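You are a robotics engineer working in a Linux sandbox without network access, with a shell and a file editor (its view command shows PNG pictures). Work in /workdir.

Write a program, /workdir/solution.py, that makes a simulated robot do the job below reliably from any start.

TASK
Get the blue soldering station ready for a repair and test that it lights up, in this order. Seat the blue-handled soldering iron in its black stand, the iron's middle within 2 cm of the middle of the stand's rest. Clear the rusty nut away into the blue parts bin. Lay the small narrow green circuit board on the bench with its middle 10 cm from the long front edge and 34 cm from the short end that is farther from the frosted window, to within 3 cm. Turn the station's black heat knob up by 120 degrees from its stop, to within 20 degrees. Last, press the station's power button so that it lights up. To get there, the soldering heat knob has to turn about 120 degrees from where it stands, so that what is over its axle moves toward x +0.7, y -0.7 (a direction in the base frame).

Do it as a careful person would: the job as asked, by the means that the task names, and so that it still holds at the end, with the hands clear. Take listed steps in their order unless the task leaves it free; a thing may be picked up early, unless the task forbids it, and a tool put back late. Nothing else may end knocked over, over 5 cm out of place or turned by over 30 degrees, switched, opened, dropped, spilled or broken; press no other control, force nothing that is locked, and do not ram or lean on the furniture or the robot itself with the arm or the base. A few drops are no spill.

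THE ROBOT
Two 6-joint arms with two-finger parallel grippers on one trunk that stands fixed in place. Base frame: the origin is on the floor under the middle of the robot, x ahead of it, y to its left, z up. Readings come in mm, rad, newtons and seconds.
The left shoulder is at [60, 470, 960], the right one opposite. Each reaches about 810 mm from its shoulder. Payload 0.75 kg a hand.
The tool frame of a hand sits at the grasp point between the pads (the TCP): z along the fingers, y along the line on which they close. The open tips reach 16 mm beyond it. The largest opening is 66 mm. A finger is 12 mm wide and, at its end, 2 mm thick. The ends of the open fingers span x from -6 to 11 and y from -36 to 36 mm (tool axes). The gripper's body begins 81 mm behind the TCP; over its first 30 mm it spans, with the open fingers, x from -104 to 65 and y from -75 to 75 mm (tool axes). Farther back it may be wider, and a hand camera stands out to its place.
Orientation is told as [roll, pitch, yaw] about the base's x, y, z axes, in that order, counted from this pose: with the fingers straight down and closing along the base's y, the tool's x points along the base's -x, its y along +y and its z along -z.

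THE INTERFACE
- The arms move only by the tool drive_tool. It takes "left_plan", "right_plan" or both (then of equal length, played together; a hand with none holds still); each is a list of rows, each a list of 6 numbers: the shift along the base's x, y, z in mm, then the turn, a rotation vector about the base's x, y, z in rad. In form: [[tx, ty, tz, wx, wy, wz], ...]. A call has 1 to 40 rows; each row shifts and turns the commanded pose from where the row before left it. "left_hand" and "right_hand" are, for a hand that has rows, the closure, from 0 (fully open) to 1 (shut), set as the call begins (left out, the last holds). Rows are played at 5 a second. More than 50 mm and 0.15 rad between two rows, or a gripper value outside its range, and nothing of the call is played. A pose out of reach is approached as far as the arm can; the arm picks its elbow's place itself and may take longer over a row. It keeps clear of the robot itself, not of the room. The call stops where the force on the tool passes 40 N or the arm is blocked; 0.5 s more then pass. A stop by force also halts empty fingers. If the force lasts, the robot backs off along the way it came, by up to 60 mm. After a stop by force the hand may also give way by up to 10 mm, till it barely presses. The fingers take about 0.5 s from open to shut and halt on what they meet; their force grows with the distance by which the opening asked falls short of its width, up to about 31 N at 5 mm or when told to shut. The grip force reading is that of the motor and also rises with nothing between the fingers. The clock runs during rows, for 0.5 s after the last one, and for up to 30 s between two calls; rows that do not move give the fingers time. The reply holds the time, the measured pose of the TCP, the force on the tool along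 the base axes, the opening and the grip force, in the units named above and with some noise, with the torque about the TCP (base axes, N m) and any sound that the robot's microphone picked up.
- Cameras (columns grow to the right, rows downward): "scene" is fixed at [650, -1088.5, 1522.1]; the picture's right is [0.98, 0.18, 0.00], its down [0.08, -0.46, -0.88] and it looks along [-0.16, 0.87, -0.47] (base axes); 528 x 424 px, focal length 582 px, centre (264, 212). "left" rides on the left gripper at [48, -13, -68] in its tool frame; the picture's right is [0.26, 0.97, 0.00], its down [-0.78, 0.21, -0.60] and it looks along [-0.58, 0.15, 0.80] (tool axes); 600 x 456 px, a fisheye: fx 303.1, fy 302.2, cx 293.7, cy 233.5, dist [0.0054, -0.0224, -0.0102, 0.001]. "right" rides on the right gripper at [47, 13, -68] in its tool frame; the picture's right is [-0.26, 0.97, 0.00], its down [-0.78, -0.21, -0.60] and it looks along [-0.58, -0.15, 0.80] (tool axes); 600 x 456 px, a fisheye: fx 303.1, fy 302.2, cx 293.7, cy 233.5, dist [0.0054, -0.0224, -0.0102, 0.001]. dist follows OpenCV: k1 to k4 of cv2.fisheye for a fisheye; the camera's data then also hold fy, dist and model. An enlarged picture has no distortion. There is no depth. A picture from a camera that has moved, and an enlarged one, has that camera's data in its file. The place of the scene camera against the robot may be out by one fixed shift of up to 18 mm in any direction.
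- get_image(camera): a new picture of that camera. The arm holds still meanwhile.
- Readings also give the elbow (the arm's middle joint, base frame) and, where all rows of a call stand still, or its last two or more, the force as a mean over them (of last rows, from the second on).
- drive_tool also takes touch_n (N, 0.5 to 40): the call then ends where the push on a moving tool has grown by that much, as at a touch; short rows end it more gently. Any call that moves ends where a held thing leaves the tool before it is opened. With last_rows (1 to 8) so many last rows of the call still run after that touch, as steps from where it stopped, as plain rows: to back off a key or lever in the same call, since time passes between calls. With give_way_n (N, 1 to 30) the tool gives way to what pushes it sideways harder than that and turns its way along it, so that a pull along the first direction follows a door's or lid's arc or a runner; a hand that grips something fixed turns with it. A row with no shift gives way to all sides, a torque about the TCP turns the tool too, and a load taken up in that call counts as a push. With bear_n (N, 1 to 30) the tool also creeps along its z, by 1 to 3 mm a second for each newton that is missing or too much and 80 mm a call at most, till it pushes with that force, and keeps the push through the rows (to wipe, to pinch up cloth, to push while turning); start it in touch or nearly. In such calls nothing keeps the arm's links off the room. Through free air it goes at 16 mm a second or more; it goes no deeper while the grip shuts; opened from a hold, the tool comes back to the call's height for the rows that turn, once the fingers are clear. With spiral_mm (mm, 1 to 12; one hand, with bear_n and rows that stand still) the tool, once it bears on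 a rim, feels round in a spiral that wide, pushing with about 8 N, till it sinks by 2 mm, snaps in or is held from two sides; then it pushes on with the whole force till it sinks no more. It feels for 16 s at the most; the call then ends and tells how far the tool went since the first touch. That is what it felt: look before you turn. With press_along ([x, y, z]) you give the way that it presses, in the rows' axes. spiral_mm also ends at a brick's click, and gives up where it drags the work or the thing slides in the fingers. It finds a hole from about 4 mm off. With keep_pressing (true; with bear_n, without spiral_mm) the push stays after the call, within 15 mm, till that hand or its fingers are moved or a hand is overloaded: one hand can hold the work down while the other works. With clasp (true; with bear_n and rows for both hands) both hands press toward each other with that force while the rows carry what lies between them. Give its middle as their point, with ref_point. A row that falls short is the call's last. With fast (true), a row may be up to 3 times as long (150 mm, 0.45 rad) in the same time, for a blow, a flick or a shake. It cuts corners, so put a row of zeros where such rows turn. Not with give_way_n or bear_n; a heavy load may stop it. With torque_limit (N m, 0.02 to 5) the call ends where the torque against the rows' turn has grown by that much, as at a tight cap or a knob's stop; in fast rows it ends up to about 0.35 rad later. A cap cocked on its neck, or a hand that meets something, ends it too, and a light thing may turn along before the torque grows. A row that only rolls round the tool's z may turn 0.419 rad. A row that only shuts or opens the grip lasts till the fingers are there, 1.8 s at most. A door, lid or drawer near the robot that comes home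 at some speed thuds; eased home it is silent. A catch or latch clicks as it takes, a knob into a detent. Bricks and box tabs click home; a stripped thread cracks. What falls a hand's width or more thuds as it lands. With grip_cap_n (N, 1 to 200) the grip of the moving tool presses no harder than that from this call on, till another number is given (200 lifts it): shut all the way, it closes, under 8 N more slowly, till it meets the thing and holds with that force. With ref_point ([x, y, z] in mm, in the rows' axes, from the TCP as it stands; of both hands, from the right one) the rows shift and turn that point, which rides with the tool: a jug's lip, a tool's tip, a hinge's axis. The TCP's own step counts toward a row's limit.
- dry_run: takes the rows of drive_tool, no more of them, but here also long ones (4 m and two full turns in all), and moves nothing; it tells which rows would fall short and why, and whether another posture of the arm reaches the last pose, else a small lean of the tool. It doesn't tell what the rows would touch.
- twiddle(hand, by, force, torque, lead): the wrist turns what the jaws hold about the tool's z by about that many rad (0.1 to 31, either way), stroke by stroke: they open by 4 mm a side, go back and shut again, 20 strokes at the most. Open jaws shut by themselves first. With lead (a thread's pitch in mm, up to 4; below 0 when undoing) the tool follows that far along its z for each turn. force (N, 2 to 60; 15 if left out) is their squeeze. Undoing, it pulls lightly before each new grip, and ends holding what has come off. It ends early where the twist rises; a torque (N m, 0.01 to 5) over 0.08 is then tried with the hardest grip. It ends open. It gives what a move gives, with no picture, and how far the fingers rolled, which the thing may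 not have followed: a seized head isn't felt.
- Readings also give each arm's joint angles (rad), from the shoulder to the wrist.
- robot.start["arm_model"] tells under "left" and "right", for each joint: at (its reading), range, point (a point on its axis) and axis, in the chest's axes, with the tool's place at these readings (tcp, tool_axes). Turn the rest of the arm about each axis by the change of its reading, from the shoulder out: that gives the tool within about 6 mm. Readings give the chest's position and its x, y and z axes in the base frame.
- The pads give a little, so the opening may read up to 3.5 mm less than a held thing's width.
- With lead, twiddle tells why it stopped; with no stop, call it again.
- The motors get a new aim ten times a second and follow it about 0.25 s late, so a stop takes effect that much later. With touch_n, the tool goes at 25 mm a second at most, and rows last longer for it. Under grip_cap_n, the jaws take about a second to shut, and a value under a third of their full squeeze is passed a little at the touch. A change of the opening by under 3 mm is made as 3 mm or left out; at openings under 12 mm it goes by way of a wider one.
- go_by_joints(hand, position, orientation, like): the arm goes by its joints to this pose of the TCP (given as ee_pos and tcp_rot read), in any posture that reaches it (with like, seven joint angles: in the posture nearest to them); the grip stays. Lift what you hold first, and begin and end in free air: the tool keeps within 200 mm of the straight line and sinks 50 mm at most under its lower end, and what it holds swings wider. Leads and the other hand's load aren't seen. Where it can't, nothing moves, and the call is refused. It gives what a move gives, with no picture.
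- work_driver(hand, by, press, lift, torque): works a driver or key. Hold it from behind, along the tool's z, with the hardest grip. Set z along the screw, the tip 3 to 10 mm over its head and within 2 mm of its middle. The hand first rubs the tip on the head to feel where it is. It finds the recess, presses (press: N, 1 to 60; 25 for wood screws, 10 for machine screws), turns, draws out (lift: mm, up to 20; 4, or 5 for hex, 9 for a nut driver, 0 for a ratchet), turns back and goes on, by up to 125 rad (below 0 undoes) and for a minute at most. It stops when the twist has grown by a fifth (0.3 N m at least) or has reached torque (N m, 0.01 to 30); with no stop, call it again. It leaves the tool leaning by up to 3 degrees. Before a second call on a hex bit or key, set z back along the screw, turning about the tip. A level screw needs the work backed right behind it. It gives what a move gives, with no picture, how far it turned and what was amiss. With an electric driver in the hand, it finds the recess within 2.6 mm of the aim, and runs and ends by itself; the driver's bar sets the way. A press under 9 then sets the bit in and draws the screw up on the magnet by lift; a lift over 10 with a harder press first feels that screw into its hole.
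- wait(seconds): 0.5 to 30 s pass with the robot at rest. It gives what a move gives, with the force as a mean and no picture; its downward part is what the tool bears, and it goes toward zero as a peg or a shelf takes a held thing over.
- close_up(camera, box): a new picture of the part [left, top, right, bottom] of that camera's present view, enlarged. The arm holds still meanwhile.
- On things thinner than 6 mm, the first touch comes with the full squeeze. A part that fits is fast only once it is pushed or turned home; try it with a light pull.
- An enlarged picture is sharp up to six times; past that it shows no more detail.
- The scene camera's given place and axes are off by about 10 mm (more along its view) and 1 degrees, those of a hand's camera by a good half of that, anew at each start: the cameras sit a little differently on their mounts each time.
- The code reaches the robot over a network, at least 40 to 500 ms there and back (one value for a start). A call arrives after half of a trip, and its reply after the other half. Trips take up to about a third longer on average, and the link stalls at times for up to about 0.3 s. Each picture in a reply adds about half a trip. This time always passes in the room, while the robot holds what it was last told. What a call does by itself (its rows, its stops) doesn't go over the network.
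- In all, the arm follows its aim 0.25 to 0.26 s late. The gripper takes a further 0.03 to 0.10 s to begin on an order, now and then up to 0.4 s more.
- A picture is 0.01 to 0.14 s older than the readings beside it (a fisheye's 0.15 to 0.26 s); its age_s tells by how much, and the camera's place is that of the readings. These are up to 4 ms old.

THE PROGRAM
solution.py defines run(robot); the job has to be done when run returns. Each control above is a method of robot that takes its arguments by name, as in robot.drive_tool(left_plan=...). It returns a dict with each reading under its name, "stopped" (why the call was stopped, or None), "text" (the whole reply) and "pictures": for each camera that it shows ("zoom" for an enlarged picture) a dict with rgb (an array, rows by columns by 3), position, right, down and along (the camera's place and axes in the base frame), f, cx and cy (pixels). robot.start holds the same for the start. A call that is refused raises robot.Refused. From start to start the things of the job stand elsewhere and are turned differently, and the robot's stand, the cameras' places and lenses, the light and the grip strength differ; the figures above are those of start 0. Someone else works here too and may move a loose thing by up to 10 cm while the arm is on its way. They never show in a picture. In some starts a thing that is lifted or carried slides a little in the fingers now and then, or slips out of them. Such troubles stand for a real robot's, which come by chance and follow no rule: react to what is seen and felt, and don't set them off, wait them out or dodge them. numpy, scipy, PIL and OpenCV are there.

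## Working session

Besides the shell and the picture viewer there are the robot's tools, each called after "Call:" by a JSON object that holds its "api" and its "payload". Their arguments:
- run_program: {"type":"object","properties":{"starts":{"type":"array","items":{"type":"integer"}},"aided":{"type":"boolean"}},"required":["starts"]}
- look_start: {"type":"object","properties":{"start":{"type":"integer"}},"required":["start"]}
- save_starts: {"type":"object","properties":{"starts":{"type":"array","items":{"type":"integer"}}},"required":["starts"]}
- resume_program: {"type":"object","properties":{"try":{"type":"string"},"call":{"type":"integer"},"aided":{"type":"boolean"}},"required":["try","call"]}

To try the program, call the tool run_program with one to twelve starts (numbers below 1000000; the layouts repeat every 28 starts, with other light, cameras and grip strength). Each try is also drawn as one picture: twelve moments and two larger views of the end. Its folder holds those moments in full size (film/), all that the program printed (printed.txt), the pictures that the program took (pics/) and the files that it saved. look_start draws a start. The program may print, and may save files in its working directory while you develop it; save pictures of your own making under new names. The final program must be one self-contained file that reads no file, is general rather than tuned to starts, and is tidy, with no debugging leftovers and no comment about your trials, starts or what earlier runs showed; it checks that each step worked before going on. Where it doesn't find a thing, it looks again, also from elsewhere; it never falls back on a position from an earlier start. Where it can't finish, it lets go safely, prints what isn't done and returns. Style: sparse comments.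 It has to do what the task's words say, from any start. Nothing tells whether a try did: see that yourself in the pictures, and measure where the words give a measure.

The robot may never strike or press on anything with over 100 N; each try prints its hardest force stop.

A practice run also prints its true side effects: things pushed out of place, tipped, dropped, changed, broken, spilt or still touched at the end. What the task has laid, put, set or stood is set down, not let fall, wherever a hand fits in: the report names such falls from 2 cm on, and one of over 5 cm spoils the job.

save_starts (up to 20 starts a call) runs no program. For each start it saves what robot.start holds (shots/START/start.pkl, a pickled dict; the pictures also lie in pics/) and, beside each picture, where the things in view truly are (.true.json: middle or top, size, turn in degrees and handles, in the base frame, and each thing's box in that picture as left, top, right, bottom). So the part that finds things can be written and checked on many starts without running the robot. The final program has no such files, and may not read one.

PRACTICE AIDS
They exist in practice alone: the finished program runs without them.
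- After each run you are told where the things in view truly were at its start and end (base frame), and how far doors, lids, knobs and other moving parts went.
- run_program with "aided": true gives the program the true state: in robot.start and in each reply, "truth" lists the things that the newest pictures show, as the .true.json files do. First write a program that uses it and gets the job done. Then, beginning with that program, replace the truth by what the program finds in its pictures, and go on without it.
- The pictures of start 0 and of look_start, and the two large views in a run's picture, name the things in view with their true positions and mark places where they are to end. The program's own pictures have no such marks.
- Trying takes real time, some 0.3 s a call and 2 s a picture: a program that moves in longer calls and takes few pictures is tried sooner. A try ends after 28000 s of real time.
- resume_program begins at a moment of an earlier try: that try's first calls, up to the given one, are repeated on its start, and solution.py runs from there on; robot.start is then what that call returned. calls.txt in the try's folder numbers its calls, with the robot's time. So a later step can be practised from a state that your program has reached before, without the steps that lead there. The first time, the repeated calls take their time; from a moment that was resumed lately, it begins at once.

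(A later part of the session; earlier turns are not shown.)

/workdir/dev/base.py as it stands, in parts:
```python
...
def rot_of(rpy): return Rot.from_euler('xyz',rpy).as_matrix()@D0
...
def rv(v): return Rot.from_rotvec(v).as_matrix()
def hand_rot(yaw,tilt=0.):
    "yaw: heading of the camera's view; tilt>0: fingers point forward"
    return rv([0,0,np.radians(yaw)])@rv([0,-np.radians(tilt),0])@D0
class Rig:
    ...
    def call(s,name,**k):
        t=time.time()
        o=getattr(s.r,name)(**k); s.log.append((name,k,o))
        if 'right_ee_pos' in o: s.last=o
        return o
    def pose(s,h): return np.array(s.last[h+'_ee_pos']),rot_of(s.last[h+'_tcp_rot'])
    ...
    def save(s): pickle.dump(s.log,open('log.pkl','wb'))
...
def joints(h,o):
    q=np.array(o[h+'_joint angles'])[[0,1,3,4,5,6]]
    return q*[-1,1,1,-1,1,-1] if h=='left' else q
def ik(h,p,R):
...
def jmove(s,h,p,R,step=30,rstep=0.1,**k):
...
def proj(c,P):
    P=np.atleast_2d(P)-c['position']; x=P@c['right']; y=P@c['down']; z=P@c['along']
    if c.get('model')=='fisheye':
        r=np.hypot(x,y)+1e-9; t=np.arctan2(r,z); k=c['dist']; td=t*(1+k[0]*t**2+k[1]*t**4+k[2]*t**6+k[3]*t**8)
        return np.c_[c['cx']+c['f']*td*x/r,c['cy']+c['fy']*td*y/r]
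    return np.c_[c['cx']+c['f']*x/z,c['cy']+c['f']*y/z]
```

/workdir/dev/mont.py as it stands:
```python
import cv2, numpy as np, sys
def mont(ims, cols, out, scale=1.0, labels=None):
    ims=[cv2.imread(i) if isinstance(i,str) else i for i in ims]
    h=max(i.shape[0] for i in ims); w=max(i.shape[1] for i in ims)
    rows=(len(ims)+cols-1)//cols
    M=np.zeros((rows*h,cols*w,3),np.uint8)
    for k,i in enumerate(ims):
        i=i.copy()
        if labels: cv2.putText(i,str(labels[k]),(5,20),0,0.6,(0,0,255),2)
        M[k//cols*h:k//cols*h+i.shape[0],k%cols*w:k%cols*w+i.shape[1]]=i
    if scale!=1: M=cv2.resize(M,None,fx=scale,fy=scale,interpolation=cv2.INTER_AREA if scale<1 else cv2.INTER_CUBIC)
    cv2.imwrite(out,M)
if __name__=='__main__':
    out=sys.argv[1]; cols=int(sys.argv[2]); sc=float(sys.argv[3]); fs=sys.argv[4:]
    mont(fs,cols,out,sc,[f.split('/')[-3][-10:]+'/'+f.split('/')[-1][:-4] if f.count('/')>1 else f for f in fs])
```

View /workdir/dev/a.png

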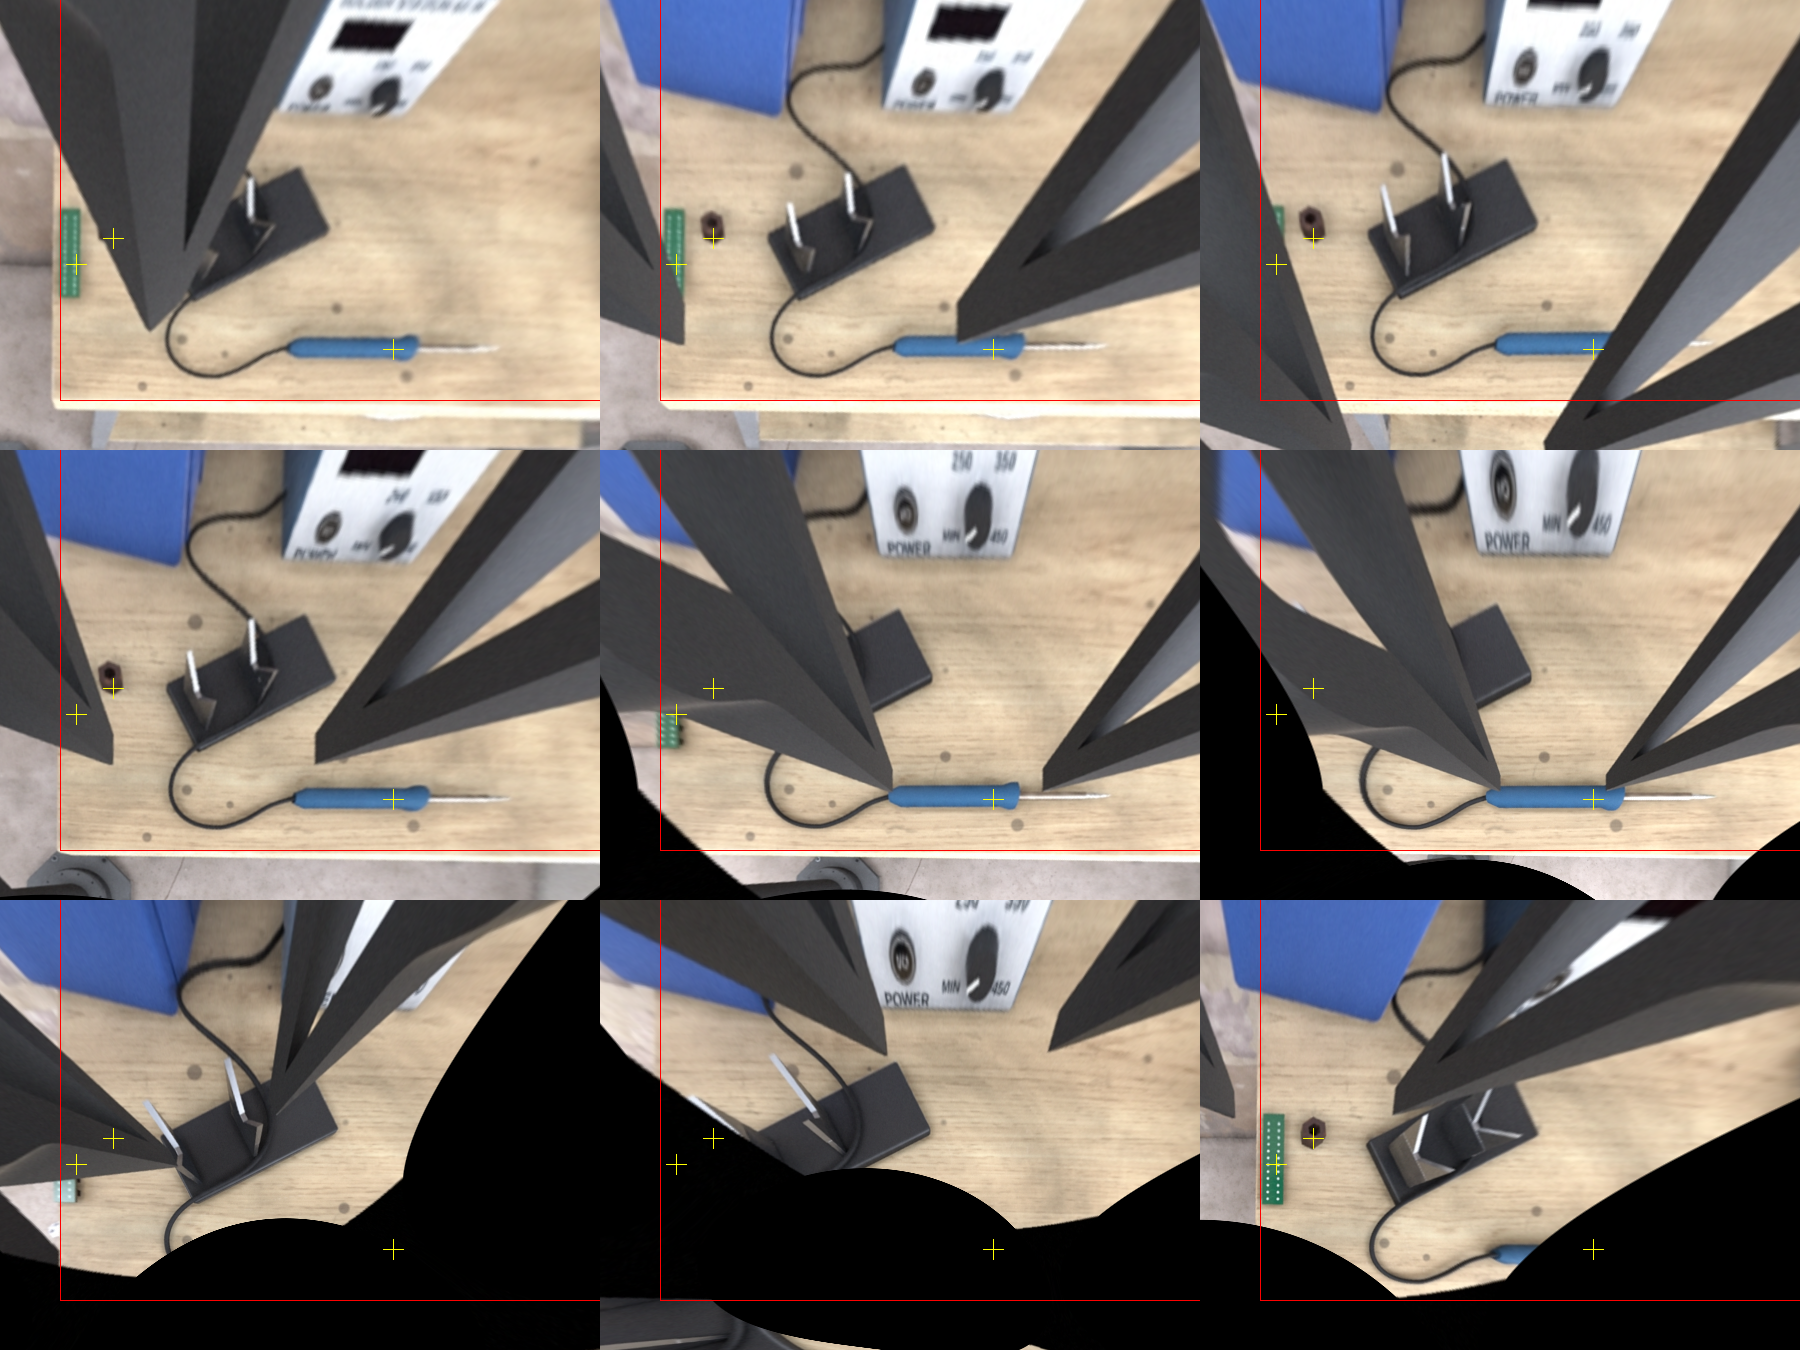

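```bash
cd /workdir; cat > dev/t2.py <<'E'
exec(open('dev/base.py').read())
np.set_printoptions(precision=1,suppress=True,linewidth=200)
L=pickle.load(open('runs/006_start0/log.pkl','rb'))
o=L[0][2]; p=np.array(o['right_ee_pos']); R=rot_of(o['right_tcp_rot']); qp=joints('right',o)
for n,k,o in L:
    if n=='drive_tool':
        for r in k['right_plan']:
            p=p+r[:3]; R=rv(r[3:])@R
        q=joints('right',o); qc=ik('right',p,R)
        print('lagmm',np.array(o['right_ee_pos'])-p,'lag mrad',(q-qc)*1000 if qc is not None else None,'dq',np.round((q-qp)*1000).astype(int),'q2 %.2f'%q[2]); qp=q
E
python3 dev/t2.py
```

```text
lagmm [-3.3 -0.5  6. ] lag mrad [ -1.1  -2.9 -17.7  12.2  14.1   0.3] dq [-110   24  106   10 -148 -895] q2 0.88
lagmm [-2.1 -1.   5. ] lag mrad [ -6.1  -2.9 -13.7  17.2  11.1   0.3] dq [-5  0  4  5 -3  0] q2 0.88
lagmm [-1.7 -1.6  4.4] lag mrad [ -6.1  -2.9 -12.7  14.2  11.1   0.3] dq [ 0  0  1 -3  0  0] q2 0.88
lagmm [-1.2 -1.   2.1] lag mrad [-6.1 -2.9 -5.7 14.2  5.1  0.3] dq [ 0  0  7  0 -6  0] q2 0.89
lagmm [-1.  -1.3  2.1] lag mrad [-6.1 -2.9 -3.7 12.2  5.1  0.3] dq [ 0  0  2 -2  0  0] q2 0.89
lagmm [-1.9  0.7  1.1] lag mrad [-4.8  4.9 -8.3 21.3 10.1  3.1] dq [-169   53  -64   -3   20 -173] q2 0.83
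lagmm [ 3.2  1.7 -6.9] lag mrad [ -9.9  29.9 -14.9  14.   12.5  -9.5] dq [ 85 -44 357 -49 -37  67] q2 1.18
lagmm [-0.2 -4.3 -1.4] lag mrad [-11.9  -7.1  16.7  15.7  -1.1 -11. ] dq [  93  138 -207   37 -231  113] q2 0.98
lagmm [-3.9 -4.7  0.4] lag mrad [-13.1 -15.3  25.1  16.4   1.8 -14. ] dq [-346  141  -14    8 -111 -349] q2 0.96
lagmm [-2.8 -5.2  5.5] lag mrad [-14.2 -22.2  19.   19.6   1.6 -16.9] dq [  28   84   45   -2 -140   28] q2 1.01
lagmm [-2.9 -4.  -1.5] lag mrad [-13.9 -15.4  32.1  22.7  -8.9 -11.1] dq [   2   32 -213    0  203    3] q2 0.79
lagmm [-3.  -2.2  0. ] lag mrad [ -4.5 -33.8  65.4  18.4 -24.    1.9] dq [ 250  183 -365  -10  178  247] q2 0.43
lagmm [ -1.8  -0.4 -20.9] lag mrad [ -2.5  45.4 -15.4  13.   23.1  -2.4] dq [ -49   17  157  112 -283 -524] q2 0.59
lagmm [ -1.4  -1.  -25.3] lag mrad [ -6.7  34.1   9.   22.3   9.  -25.5] dq [-199 -227  395   75 -552  229] q2 0.98
lagmm [-3.2 -2.2  2.6] lag mrad [ -7.4  -8.6   4.9  30.4  19.7 -27.7] dq [ -42   49   85  344 -459 -288] q2 1.07
lagmm [  1.2  -1.5 -20.1] lag mrad [-11.7  30.8  12.3  21.8  -2.1 -17.4] dq [ 204 -186   -7 -461  698  492] q2 1.06
lagmm [-0.4 -2.6 -1.3] lag mrad [ -6.5 -12.   24.   15.8  -9.4 -11. ] dq [ 332  186 -314 -103  233  330] q2 0.74
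lagmm [-4.5  0.   2.8] lag mrad [  2.3 -18.1  23.7  12.6 -11.9  -5.1] dq [   0    9  203   12 -191   12] q2 0.95
```

```bash
cd /workdir; cat > dev/ex3.py <<'E'
def run(robot):
    g=Rig(robot)
    np.set_printoptions(precision=1,suppress=True,linewidth=200)
    sc=robot.start['pictures']['scene']
    def zoom(P,half):
        u,v=proj(sc,np.array(P,float))[0]
        g.call('close_up',camera='scene',box=[max(0,int(u-half)),max(0,int(v-half*0.8)),min(528,int(u+half)),min(424,int(v+half*0.8))])
    cmd=list(g.pose('right'))
    def note():
        for r in g.log[-1][1].get('right_plan',[]):
            cmd[0]=cmd[0]+r[:3]; cmd[1]=rv(r[3:])@cmd[1]
        if g.last['stopped']: cmd[0],cmd[1]=g.pose('right')
    def rep(tag):
        o=g.last; qc=ik('right',*cmd)
        print(tag,'t',o['t'],'p',o['right_ee_pos'],'lag',np.array(o['right_ee_pos'])-cmd[0],(joints('right',o)-qc)*1000,'F',o['right_force'],o['stopped'])
    def step(d,n=1,**k):
        g.call('drive_tool',right_plan=[list(d)+[0,0,0]]*n,**k); note(); rep(str(d))
    # tool x along the view, then across
    a=np.array([450,-250,1100.])-sc['position']; a/=np.linalg.norm(a); yaw=np.degrees(np.arctan2(a[1],a[0])); el=np.degrees(np.arcsin(-a[2]))
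    P=np.array([420,-280,1050.])
    g.jmove('right',P,hand_rot(yaw,-10)); note(); zoom(P+[0,0,90],100)
    g.jmove('right',P,rv(np.radians(el)*np.array([-a[1],a[0],0])/np.hypot(a[0],a[1]))@hand_rot(yaw-90,0)); note(); zoom(P+[0,0,90],100)
    g.call('drive_tool',right_plan=[[0]*6]*3,right_hand=1.); zoom(P+[0,0,90],100)
    g.jmove('right',P,hand_rot(yaw-180,el)); note(); zoom(P+[0,0,90],100)
    g.call('drive_tool',right_plan=[[0]*6]*3,right_hand=0.); zoom(P+[0,0,90],100)
    g.jmove('right',[600,-230,980],hand_rot(30,20)); note(); rep('at')
    for i in range(3): g.call('wait',seconds=1); rep('wait')
    for i in range(6): step([0,0,-3])
    for i in range(10): step([0,0,3])
    for i in range(3): g.call('wait',seconds=1); rep('wait')
    for i in range(10): step([0,0,-3])
    for i in range(5): step([-1,2,0])
    for i in range(5): step([1,-2,0])
    for i in range(5): step([2,1,0])
    for i in range(5): step([-2,-1,0])
    step([0,0,-4],25,touch_n=4); print(g.last['text'])
    g.call('get_image',camera='right'); zoom([600,-230,930],45)
    step([0,0,-4],10,touch_n=8); print([l for l in g.last['text'].split('\n') if 'stop' in l])
    g.call('get_image',camera='right'); zoom([600,-230,930],45)
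    step([0,0,10],8)
    g.save()
E
cat dev/base.py dev/ex3.py > solution.py
```

```text
(no output)
```

Call:
{"api": "run_program", "payload": {"starts": [0], "aided": true}}

```text
start 0: the program ran to its end; ended at 84 s after 70 calls; force stops 0; side effects: none; picture: runs/007_start0/film.png
truly, at the start (base frame, mm): soldering iron middle [568.0, -285.0, 911.0], turned -44.0 degrees; iron stand top [514.0, -97.0, 931.0], turned -107.0 degrees; rusty nut middle [449.0, -9.0, 906.0], turned 21.0 degrees; salvage bin middle [628.0, 146.0, 962.0], turned 123.0 degrees; green circuit board middle [405.0, -1.0, 903.0], turned 45.0 degrees; soldering heat knob middle [706.0, -109.0, 926.0], turned to 0.0 degrees (shut 0.0, open 240.0); soldering station power button middle [668.0, -62.0, 926.0], slid to -0.0 (shut 0.0, open 2.0); soldering iron lead middle [527.0, -86.0, 910.0]; soldering iron stand middle [542.0, -105.0, 924.0], turned -107.0 degrees
truly, at the end (base frame, mm): soldering iron middle [568.0, -285.0, 911.0], turned -44.0 degrees; iron stand top [514.0, -97.0, 931.0], turned -107.0 degrees; rusty nut middle [449.0, -9.0, 906.0], turned 21.0 degrees; salvage bin middle [628.0, 146.0, 962.0], turned 123.0 degrees; green circuit board middle [405.0, -1.0, 903.0], turned 45.0 degrees; soldering heat knob middle [706.0, -109.0, 926.0], turned to 0.0 degrees (shut 0.0, open 240.0); soldering station power button middle [668.0, -62.0, 926.0], slid to -0.0 (shut 0.0, open 2.0); soldering iron stand middle [542.0, -105.0, 924.0], turned -107.0 degrees; soldering iron lead middle [527.0, -86.0, 910.0]; soldering station middle [746.0, -32.0, 947.0], turned -45.0 degrees; left test bench drawer middle [731.0, -246.0, 778.0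], slid to 0.0 (shut 0.0, open 415.0); television main board middle [887.0, -442.0, 930.0], turned -45.0 degrees; soldering station cord middle [822.0, 119.0, 916.0]
truly, parts that move: soldering heat knob turns from 0 (shut) to 240 (open) degrees: 0 at the start, 0 to 0 on the way, 0 at the end; soldering station power button slides from 0 (shut) to 2 (open) mm: -0 at the start, -0 to -0 on the way, -0 at the end; left test bench drawer slides from 0 (shut) to 415 (open) mm: 0 at the start, 0 to 0 on the way, 0 at the end
 [608.1, -224.8, 956.7] lag [-4.9 -2.7 -2.7] [ -6.9 -18.9  43.5  20.6 -16.2 -14.8] F [-25.2, -11.1, -5.4] None
[-2, -1, 0] t 73.6 p [607.8, -225.0, 955.1] lag [-3.2 -1.9 -4.3] [ -6.7  -5.3  25.8  20.4  -7.  -14.3] F [10.2, 4.4, 5.9] None
[-2, -1, 0] t 74.4 p [605.4, -225.9, 947.1] lag [ -3.6  -1.8 -12.3] [ -6.5   5.9  28.6  20.3 -10.1 -13.8] F [17.0, 7.1, 4.6] None
[-2, -1, 0] t 75.3 p [603.2, -227.1, 940.4] lag [ -3.8  -2.  -19. ] [ -6.3  16.9  26.   20.1  -8.5 -13.3] F [23.7, 9.1, 3.4] None
[-2, -1, 0] t 76.2 p [600.5, -228.2, 934.1] lag [ -4.5  -2.1 -25.3] [ -6.   25.7  31.9  19.9 -11.2 -12.8] F [29.2, 11.5, 2.1] None
[-2, -1, 0] t 77.0 p [598.3, -229.3, 934.5] lag [ -4.7  -2.2 -24.9] [ -5.8  25.2  30.2  19.7 -10.1 -12.3] F [27.8, 12.7, 1.5] None
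[0, 0, -4] t 79.2 p [598.7, -229.4, 920.2] lag [0. 0. 0.] [ 0.8  2.8 -4.3 -0.6  2.3 -0.4] F [3.4, 1.8, 1.4] stopped in row 8 (right hand): the force on the tool changed by as much as was asked; the commanded pose now lies on the row's line, as far along as the tool got
t: 79.2
left_ee_pos: [300.3, 469.9, 1157.5]
left_tcp_rot: [0.0, 0.012, -0.001]
left_force: [0.0, 0.5, 0.0]
left_torque: [0.0, -0.02, -0.05]
left_finger_gap: 65.9
left_finger_force: 0.1
left_joint angles: [0.002, -0.333, 0.0, 1.585, 0.0, 1.904, -0.002]
left_elbow: [18.1, 469.9, 1263.0]
right_ee_pos: [598.7, -229.4, 920.2]
right_tcp_rot: [0.014, -0.314, 0.511]
right_force: [3.4, 1.8, 1.4]
right_torque: [-0.09, -0.32, -0.04]
right_finger_gap: 65.9
right_finger_force: 0.0
right_joint angles: [0.405, 0.67, 0.0, 1.061, 0.052, 1.101, -0.126]
right_elbow: [274.0, -378.2, 1158.0]
right joints allow a turn about the tool's z of: [3.142, -2.793]
chest position: [-0.1, 0.1, 960.1]
chest axes: [[1.0, 0.0, 0.0001], [0.0, 1.0, 0.0], [-0.0001, 0.0, 1.0]]
stopped in row 8 (right hand): the force on the tool changed by as much as was asked; the commanded pose now lies on the row's line, as far along as the tool got
[0, 0, -4] t 80.7 p [598.3, -229.4, 920.4] lag [0. 0. 0.] [ 0.7  4.  -5.   0.4  3.7 -0.6] F [3.5, 2.3, 0.7] stopped in row 2 (right hand): the force on the tool changed by as much as was asked; the commanded pose now lies on the row's line, as far along as the tool got
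["stopped in row 2 (right hand): the force on the tool changed by as much as was asked; the commanded pose now lies on the row's line, as far along as the tool got"]
[0, 0, 10] t 83.4 p [598.4, -229.4, 994.4] lag [ 0.1  0.  -6. ] [-1.3  7.8  4.3  2.3 -4.1 -9.6] F [-14.7, -5.9, -7.6] None
```

```bash
cd /workdir; grep -E "^(jmove|at|wait|\[)" runs/007_start0/printed.txt | head -52 | cut -c1-170; cat > dev/t3.py <<'E'
exec(open('dev/base.py').read())
import sys; sys.path.insert(0,'dev')
from mont import mont
L=pickle.load(open('runs/007_start0/log.pkl','rb'))
out=[]
for n,k,o in L:
    if 'right_ee_pos' in o: p=np.array(o['right_ee_pos']); R=rot_of(o['right_tcp_rot'])
    if n=='close_up':
        c=o['pictures']['zoom']; im=cv2.resize(np.ascontiguousarray(c['rgb'][...,::-1]),None,fx=1.2,fy=1.2); im=(255*(im/255.)**0.7).astype(np.uint8)
        ax=0 if abs(R[:,0]@c['along'])<abs(R[:,1]@c['along']) else 1
        for a in range(-100,101,20):
            for z in range(-200,21,20):
                X=p+R[:,ax]*a+R[:,2]*z; u=(proj(c,X)[0]*1.2).astype(int)
                cv2.circle(im,tuple(u),2 if a%100==0 and z%100==0 else 1,(0,0,255) if a>=0 else (255,0,0),-1)
        out.append(im)
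mont(out[:6],3,'dev/a.png')
E
python3 dev/t3.py
```

```text
jmove right 24 [ 420. -280. 1050.] err [-2.6 -1.5  0.4] [ 0.2  1.8 -0.2] F [5.6, 5.6, 6.7] t 5.8 None []
jmove right 21 [ 420. -280. 1050.] err [-2.1 -2.2  1.8] [-1.3  0.4  0.3] F [-13.0, -12.3, -6.6] t 11.3 None []
jmove right 21 [ 420. -280. 1050.] err [ 0.1 -0.1  0.4] [-0.8 -0.   0. ] F [-2.8, -1.2, 2.7] t 18.8 None []
jmove right 25 [ 600. -230.  980.] err [-1.3  0.4 -6.2] [-0.1  1.4 -0.4] F [-9.1, -2.5, 0.5] t 27.0 None []
at t 27.0 p [598.7, -229.6, 973.8] lag [-4.3 -2.5 -3.6] [ -7.8 -11.1  29.3  18.4  -5.8 -12.2] F [-9.1, -2.5, 0.5] None
wait t 28.6 p [598.9, -229.7, 973.7] lag [-4.1 -2.6 -3.7] [ -7.8  -9.1  28.3  18.4  -5.8 -12.2] F [-7.0, -3.4, 0.2] None
wait t 30.3 p [599.1, -229.8, 973.6] lag [-3.9 -2.7 -3.8] [ -7.8  -9.1  28.3  18.4  -5.8 -12.2] F [-8.0, -1.9, 0.5] None
wait t 31.9 p [599.1, -229.7, 973.5] lag [-3.9 -2.6 -3.9] [ -7.8  -9.1  28.3  18.4  -5.8 -12.2] F [-6.7, -2.6, 0.5] None
[0, 0, -3] t 32.8 p [600.4, -229.4, 972.9] lag [-2.6 -2.3 -1.5] [ -7.8  -9.   21.1  18.3  -4.7 -11.9] F [6.9, 3.4, 6.5] None
[0, 0, -3] t 33.6 p [600.4, -229.5, 969.9] lag [-2.6 -2.4 -1.5] [ -7.8  -7.1  20.3  18.2  -2.8 -11.5] F [8.1, 2.7, 6.3] None
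[0, 0, -3] t 34.5 p [600.3, -229.4, 966.7] lag [-2.7 -2.3 -1.7] [ -7.8  -7.3  19.7  20.1  -3.9 -13.2] F [8.0, 4.4, 5.6] None
[0, 0, -3] t 35.4 p [599.2, -229.9, 961.1] lag [-3.8 -2.8 -4.3] [ -7.8  -7.7  27.3  20.   -6.2 -12.9] F [9.9, 4.1, 6.9] None
[0, 0, -3] t 36.2 p [599.5, -229.9, 958.4] lag [-3.5 -2.8 -4. ] [ -7.8  -8.1  27.1  19.8  -6.6 -12.6] F [9.5, 3.5, 5.1] None
[0, 0, -3] t 37.1 p [600.1, -229.7, 958.1] lag [-2.9 -2.6 -1.3] [ -7.8  -7.8  18.2  19.7  -3.1 -12.3] F [5.4, 3.4, 5.4] None
[0, 0, 3] t 38.0 p [599.4, -230.2, 957.1] lag [-3.6 -3.1 -5.3] [ -7.8  -8.1  30.1  19.8 -10.6 -12.6] F [-10.7, -3.5, -3.2] None
[0, 0, 3] t 38.9 p [598.5, -230.5, 957.8] lag [-4.5 -3.4 -7.6] [ -7.8  -7.7  36.3  20.  -11.2 -12.9] F [-19.2, -7.5, -6.1] None
[0, 0, 3] t 39.8 p [598.4, -230.4, 960.2] lag [-4.6 -3.3 -8.2] [ -7.8  -7.3  36.7  20.1 -11.9 -13.2] F [-19.6, -8.4, -6.3] None
[0, 0, 3] t 40.7 p [599.2, -230.2, 965.3] lag [-3.8 -3.1 -6.1] [ -7.8  -7.1  32.3  20.2 -11.8 -13.5] F [-21.2, -9.3, -6.3] None
[0, 0, 3] t 41.5 p [599.5, -229.9, 969.6] lag [-3.5 -2.8 -4.8] [ -7.8  -7.   28.1  20.3  -7.7 -13.9] F [-22.0, -9.3, -6.5] None
[0, 0, 3] t 42.4 p [599.0, -230.3, 970.9] lag [-4.  -3.2 -6.5] [ -9.8  -7.1  33.3  20.4  -8.8 -14.2] F [-17.5, -6.9, -5.1] None
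[0, 0, 3] t 43.2 p [599.4, -230.2, 976.4] lag [-3.6 -3.1 -4. ] [ -9.8  -7.3  26.7  20.5  -4.9 -14.5] F [-22.0, -9.6, -7.5] None
[0, 0, 3] t 44.1 p [599.3, -230.2, 978.4] lag [-3.7 -3.1 -5. ] [ -9.8  -7.7  30.4  20.6  -7.2 -14.9] F [-21.3, -9.1, -6.9] None
[0, 0, 3] t 45.0 p [599.0, -230.2, 979.1] lag [-4.  -3.1 -7.3] [ -9.8  -8.2  39.3  20.7 -13.6 -15.2] F [-20.9, -9.6, -6.7] None
[0, 0, 3] t 45.8 p [598.8, -230.6, 981.7] lag [-4.2 -3.5 -7.7] [ -9.8  -9.   41.6  20.8 -15.2 -15.5] F [-21.1, -8.1, -8.2] None
wait t 47.5 p [599.0, -230.6, 982.1] lag [-4.  -3.5 -7.3] [ -9.8  -9.   39.6  20.8 -15.2 -15.5] F [-18.2, -7.7, -6.7] None
wait t 49.1 p [599.4, -230.3, 982.5] lag [-3.6 -3.2 -6.9] [ -9.8  -9.   38.6  20.8 -14.2 -15.5] F [-16.1, -6.7, -4.7] None
wait t 50.8 p [599.6, -230.3, 982.7] lag [-3.4 -3.2 -6.7] [ -9.8  -9.   38.6  20.8 -14.2 -15.5] F [-13.6, -5.8, -4.6] None
[0, 0, -3] t 51.6 p [599.7, -230.3, 982.8] lag [-3.3 -3.2 -3.6] [ -9.8  -8.2  25.3  20.7  -3.6 -15.2] F [-8.8, -2.3, -1.3] None
[0, 0, -3] t 52.5 p [600.4, -230.1, 982.9] lag [-2.6 -3.  -0.5] [ -9.8  -6.7  14.4  20.6   3.8 -14.9] F [4.1, 2.1, 4.5] None
[0, 0, -3] t 53.3 p [600.4, -230.2, 978.4] lag [-2.6 -3.1 -2. ] [ -9.8  -6.3  17.7  20.5   0.1 -14.5] F [10.4, 4.6, 5.8] None
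[0, 0, -3] t 54.2 p [600.6, -230.1, 974.4] lag [-2.4 -3.  -3. ] [ -9.8  -6.1  19.3  20.4  -1.8 -14.2] F [10.2, 3.6, 6.4] None
[0, 0, -3] t 55.1 p [599.7, -230.4, 969.1] lag [-3.3 -3.3 -5.3] [ -9.8  -4.   25.1  20.3  -4.7 -13.9] F [12.8, 4.7, 5.9] None
[0, 0, -3] t 55.9 p [600.9, -230.0, 968.7] lag [-2.1 -2.9 -2.7] [ -9.8  -4.1  16.3  20.2  -2.8 -13.5] F [6.9, 3.5, 5.2] None
[0, 0, -3] t 56.8 p [600.8, -230.0, 965.9] lag [-2.2 -2.9 -2.5] [ -9.8  -4.3  15.7  20.1  -1.9 -13.2] F [9.8, 3.8, 5.7] None
[0, 0, -3] t 57.6 p [601.0, -229.8, 963.9] lag [-2.  -2.7 -1.5] [ -9.8  -4.7  13.3  20.    0.8 -12.9] F [8.7, 3.7, 6.4] None
[0, 0, -3] t 58.5 p [600.3, -230.0, 957.5] lag [-2.7 -2.9 -4.9] [ -9.8  -5.1  23.1  19.8  -6.6 -12.6] F [10.4, 4.3, 5.7] None
[0, 0, -3] t 59.5 p [600.4, -229.8, 955.1] lag [-2.6 -2.7 -4.3] [ -9.8  -3.8  21.2  19.7  -6.1 -12.3] F [10.2, 3.3, 5.2] None
[-1, 2, 0] t 60.5 p [599.6, -229.0, 953.9] lag [-2.4 -3.9 -5.5] [-12.   -3.2  24.3  21.2  -7.5 -16.8] F [10.6, 3.5, 5.0] None
[-1, 2, 0] t 61.4 p [598.7, -227.0, 954.0] lag [-2.3 -3.9 -5.4] [-11.3  -2.7  23.4  22.7  -7.  -18.3] F [-3.7, -2.2, 0.3] None
[-1, 2, 0] t 62.3 p [597.7, -224.6, 953.8] lag [-2.3 -3.5 -5.6] [-11.5  -2.3  22.6  22.2  -6.6 -18.9] F [-5.6, -3.9, -0.7] None
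[-1, 2, 0] t 63.1 p [596.6, -222.3, 953.7] lag [-2.4 -3.2 -5.7] [-10.7  -1.9  22.   21.7  -6.2 -16.4] F [8.4, 3.2, 3.0] None
[-1, 2, 0] t 64.0 p [595.3, -220.3, 952.7] lag [-2.7 -3.2 -6.7] [-10.   -1.6  23.3  21.2  -5.8 -16. ] F [8.6, 4.1, 4.4] None
[1, -2, 0] t 64.8 p [595.2, -220.3, 952.5] lag [-3.8 -1.2 -6.9] [ -5.7  -1.9  24.   19.7  -8.2 -11.4] F [1.5, 1.1, 0.1] None
[1, -2, 0] t 65.7 p [595.9, -222.4, 952.8] lag [-4.1 -1.3 -6.6] [ -4.5  -2.3  25.6  18.2  -8.6 -11.9] F [-7.3, -2.5, -0.6] None
[1, -2, 0] t 66.5 p [597.0, -224.8, 952.7] lag [-4.  -1.7 -6.7] [ -5.3  -2.7  26.4  18.7  -9.  -12.3] F [-7.9, -2.1, -1.3] None
[1, -2, 0] t 67.5 p [598.0, -226.6, 952.7] lag [-4.  -1.5 -6.7] [ -5.   -3.2  26.3  19.2  -9.5 -11.8] F [5.1, 2.3, 3.9] None
[1, -2, 0] t 68.4 p [599.1, -228.6, 952.6] lag [-3.9 -1.5 -6.8] [ -5.8  -3.8  27.2  19.7 -10.1 -12.3] F [5.5, 3.1, 3.2] None
[2, 1, 0] t 69.2 p [600.1, -228.0, 955.4] lag [-4.9 -1.9 -4. ] [ -6.  -14.3  38.9  19.9 -16.2 -12.8] F [-25.1, -9.5, -5.3] None
[2, 1, 0] t 70.1 p [602.4, -227.2, 955.8] lag [-4.6 -2.1 -3.6] [ -6.3 -15.1  37.   20.1 -13.5 -13.3] F [-24.7, -10.1, -4.6] None
[2, 1, 0] t 71.0 p [604.2, -226.3, 955.9] lag [-4.8 -2.2 -3.5] [ -6.5 -15.1  38.6  20.3 -14.1 -13.8] F [-24.9, -10.7, -5.4] None
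[2, 1, 0] t 71.9 p [606.7, -225.2, 956.2] lag [-4.3 -2.1 -3.2] [ -6.7 -16.3  37.8  20.4 -16.  -14.3] F [-25.6, -9.7, -5.7] None
[2, 1, 0] t 72.7 p [608.1, -224.8, 956.7] lag [-4.9 -2.7 -2.7] [ -6.9 -18.9  43.5  20.6 -16.2 -14.8] F [-25.2, -11.1, -5.4] None
```

View /workdir/dev/a.png

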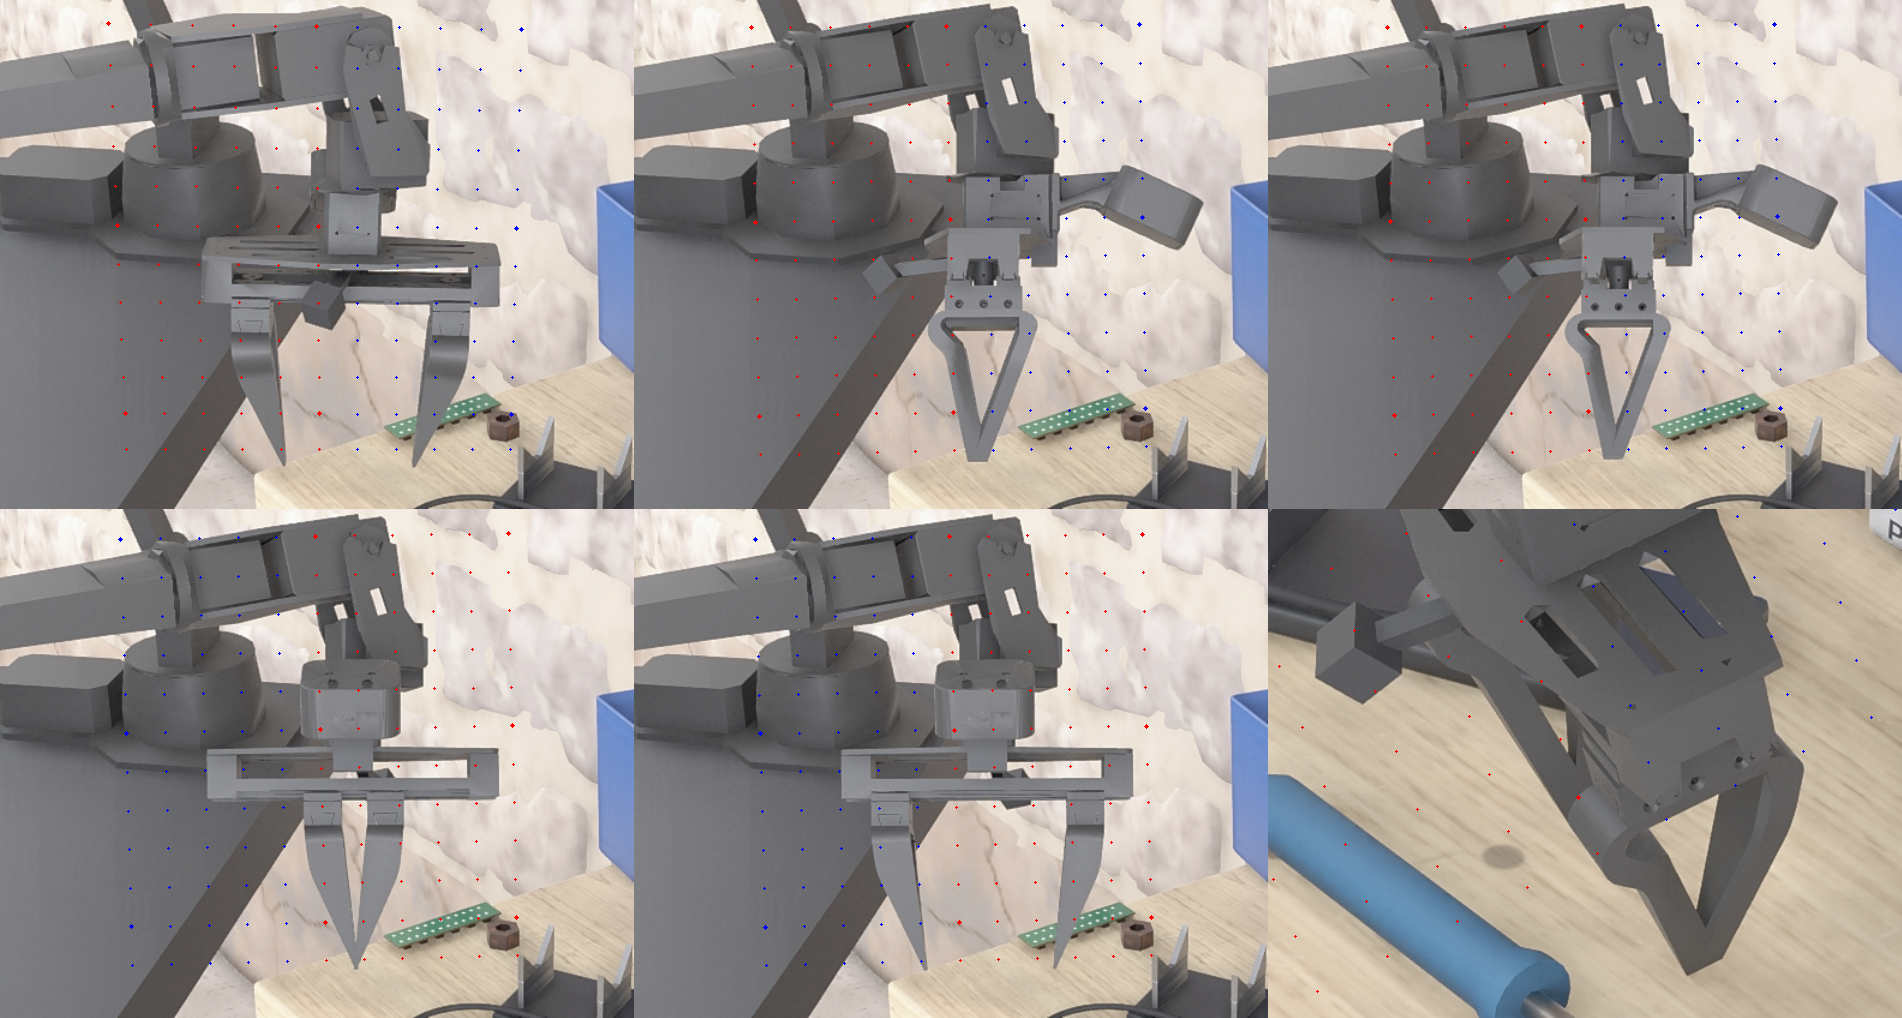

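```bash
cd /workdir
cat > dev/t4.py <<'E'
exec(open('dev/base.py').read())
import sys; sys.path.insert(0,'dev')
from mont import mont
out=[]
for i in range(0,40):
    d=pickle.load(open(f'shots/{i}/start.pkl','rb')); c=d['pictures']['right']
    import json
    T={t['name']:t for t in json.load(open(f'shots/{i}/pics/000_scene.true.json'))['things']}
    k=np.array(T['soldering heat knob']['centre'])
    U=np.array([1,-1,0])/2**.5; V=np.array([1,1,0])/2**.5
    C=k-306*U-272*V; C[2]=900
    im=c['rgb'].astype(np.float32)+1
    P=np.array([C+u*U+v*V for u in range(300,520,10) for v in range(10,120,10)])
    px=proj(c,P).astype(int); px=px[(px[:,0]<600)&(px[:,1]<456)]
    col=im[px[:,1],px[:,0]]; col=col[col[:,0]>110]
    fl=np.median(im[120:170,120:200].reshape(-1,3),0)
    if len(col)>10:
        m=np.median(col,0); print(i,C[:2].round(),'wood',m,np.log(m[[0,2]]/m[1]),'floor',fl,np.log(fl[[0,2]]/fl[1]), 'finger',np.median(im[270:290,60:90].reshape(-1,3),0))
E
python3 dev/t4.py
```

```text
0 [297. -85.] wood [222. 199. 169.] [ 0.11 -0.16] floor [238. 227. 226.] [ 0.05 -0.  ] finger [80. 77. 78.]
1 [262. -49.] wood [191. 172. 144.] [ 0.1  -0.18] floor [202. 193. 189.] [ 0.05 -0.02] finger [181. 176. 172.]
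2 [297. -84.] wood [214. 193. 162.] [ 0.1  -0.18] floor [212. 202. 200.] [ 0.05 -0.01] finger [44. 42. 42.]
3 [ 191. -120.] wood [201. 180. 154.] [ 0.11 -0.16] floor [212. 201. 200.] [ 0.05 -0.  ] finger [78. 75. 76.]
4 [226. -85.] wood [222. 200. 171.] [ 0.1  -0.16] floor [219. 210. 209.] [ 0.04 -0.  ] finger [202. 198. 196.]
5 [226. -84.] wood [204. 180. 156.] [ 0.13 -0.14] floor [208. 194. 198.] [0.07 0.02] finger [183. 174. 176.]
6 [226. -85.] wood [196.  175.  146.5] [ 0.11 -0.18] floor [198. 188. 185.] [ 0.05 -0.02] finger [48.5 46.5 47.5]
7 [ 191. -120.] wood [214. 185. 159.] [ 0.15 -0.15] floor [218. 201. 201.] [0.08 0.  ] finger [79. 74. 76.]
8 [297. -14.] wood [181. 167. 149.] [ 0.08 -0.11] floor [199. 191. 194.] [0.04 0.02] finger [72. 71. 73.]
9 [226. -84.] wood [185. 165. 142.] [ 0.11 -0.15] floor [186. 176. 179.] [0.06 0.02] finger [65. 63. 65.]
10 [226. -84.] wood [199. 167. 133.] [ 0.18 -0.23] floor [197. 176. 166.] [ 0.11 -0.06] finger [182. 166. 156.]
11 [262. -49.] wood [200.5 177.5 150. ] [ 0.12 -0.17] floor [210. 197. 194.] [ 0.06 -0.02] finger [183. 175. 170.]
12 [297. -84.] wood [180. 164. 138.] [ 0.09 -0.17] floor [208. 199. 197.] [ 0.04 -0.01] finger [187.5 182.  178. ]
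13 [262. -49.] wood [201.  180.5 154.5] [ 0.11 -0.16] floor [220. 209. 208.] [ 0.05 -0.  ] finger [196.5 191.  188. ]
14 [226. -85.] wood [184. 160. 131.] [ 0.14 -0.2 ] floor [189. 174. 168.] [ 0.08 -0.04] finger [167. 158. 151.]
15 [ 226. -155.] wood [211.  182.5 154. ] [ 0.15 -0.17] floor [220. 201. 198.] [ 0.09 -0.02] finger [199. 188. 184.]
16 [226. -85.] wood [186. 158. 130.] [ 0.16 -0.2 ] floor [207. 186. 177.] [ 0.11 -0.05] finger [180. 165. 156.]
17 [ 226. -155.] wood [206. 180. 155.] [ 0.13 -0.15] floor [202. 187. 188.] [0.08 0.01] finger [184. 174. 174.]
18 [297. -14.] wood [201.  176.  147.5] [ 0.13 -0.18] floor [219. 205. 203.] [ 0.07 -0.01] finger [197. 188. 185.]
19 [262. -49.] wood [191. 165. 137.] [ 0.15 -0.19] floor [205. 189. 185.] [ 0.08 -0.02] finger [177. 167. 162.]
20 [226. -85.] wood [188. 167. 140.] [ 0.12 -0.18] floor [195. 184. 181.] [ 0.06 -0.02] finger [65. 63. 62.]
21 [226. -85.] wood [228. 203. 173.] [ 0.12 -0.16] floor [229. 217. 214.] [ 0.05 -0.01] finger [215. 208. 204.]
22 [ 226. -155.] wood [202. 186. 164.] [ 0.08 -0.13] floor [200. 195. 201.] [0.03 0.03] finger [140.5 140.  143.5]
23 [ 191. -120.] wood [169. 154. 134.] [ 0.09 -0.14] floor [180. 174. 176.] [0.03 0.01] finger [41. 40. 41.]
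24 [226. -84.] wood [200. 181. 152.] [ 0.1  -0.17] floor [209. 201. 199.] [ 0.04 -0.01] finger [151.  149.5 147.5]
25 [226. -85.] wood [181. 164. 135.] [ 0.1  -0.19] floor [196. 187. 181.] [ 0.05 -0.03] finger [174. 169. 161.]
26 [ 262. -120.] wood [183. 170. 149.] [ 0.07 -0.13] floor [183. 180. 184.] [0.02 0.02] finger [39. 38. 40.]
27 [ 226. -155.] wood [181. 165. 140.] [ 0.09 -0.16] floor [189. 183. 182.] [ 0.03 -0.01] finger [167. 165. 163.]
28 [297. -84.] wood [198. 175. 147.] [ 0.12 -0.17] floor [202. 190. 188.] [ 0.06 -0.01] finger [176. 168. 165.]
29 [262. -49.] wood [212.  194.  168.5] [ 0.09 -0.14] floor [218. 212. 214.] [0.03 0.01] finger [47.  45.5 47. ]
30 [297. -84.] wood [212. 191. 161.] [ 0.1  -0.17] floor [215. 207. 205.] [ 0.04 -0.01] finger [196. 192. 190.]
31 [ 191. -120.] wood [186.5 168.  141. ] [ 0.1  -0.18] floor [201. 191. 187.] [ 0.05 -0.02] finger [82.  77.5 76.5]
32 [226. -85.] wood [211. 185. 155.] [ 0.13 -0.18] floor [207. 193. 189.] [ 0.07 -0.02] finger [192. 183. 179.]
33 [226. -85.] wood [206. 181. 153.] [ 0.13 -0.17] floor [208. 194. 194.] [0.07 0.  ] finger [177.  169.  167.5]
34 [226. -84.] wood [195. 166. 136.] [ 0.16 -0.2 ] floor [199. 181. 175.] [ 0.09 -0.03] finger [180. 166. 160.]
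35 [ 191. -120.] wood [199. 183. 158.] [ 0.08 -0.15] floor [202. 196. 198.] [0.03 0.01] finger [179. 178. 179.]
38 [226. -84.] wood [211. 192. 165.] [ 0.09 -0.15] floor [208. 200. 201.] [0.04 0.  ] finger [186. 183. 183.]
39 [262. -49.] wood [191. 174. 150.] [ 0.09 -0.15] floor [192. 186. 188.] [0.03 0.01] finger [38. 38. 38.]
```

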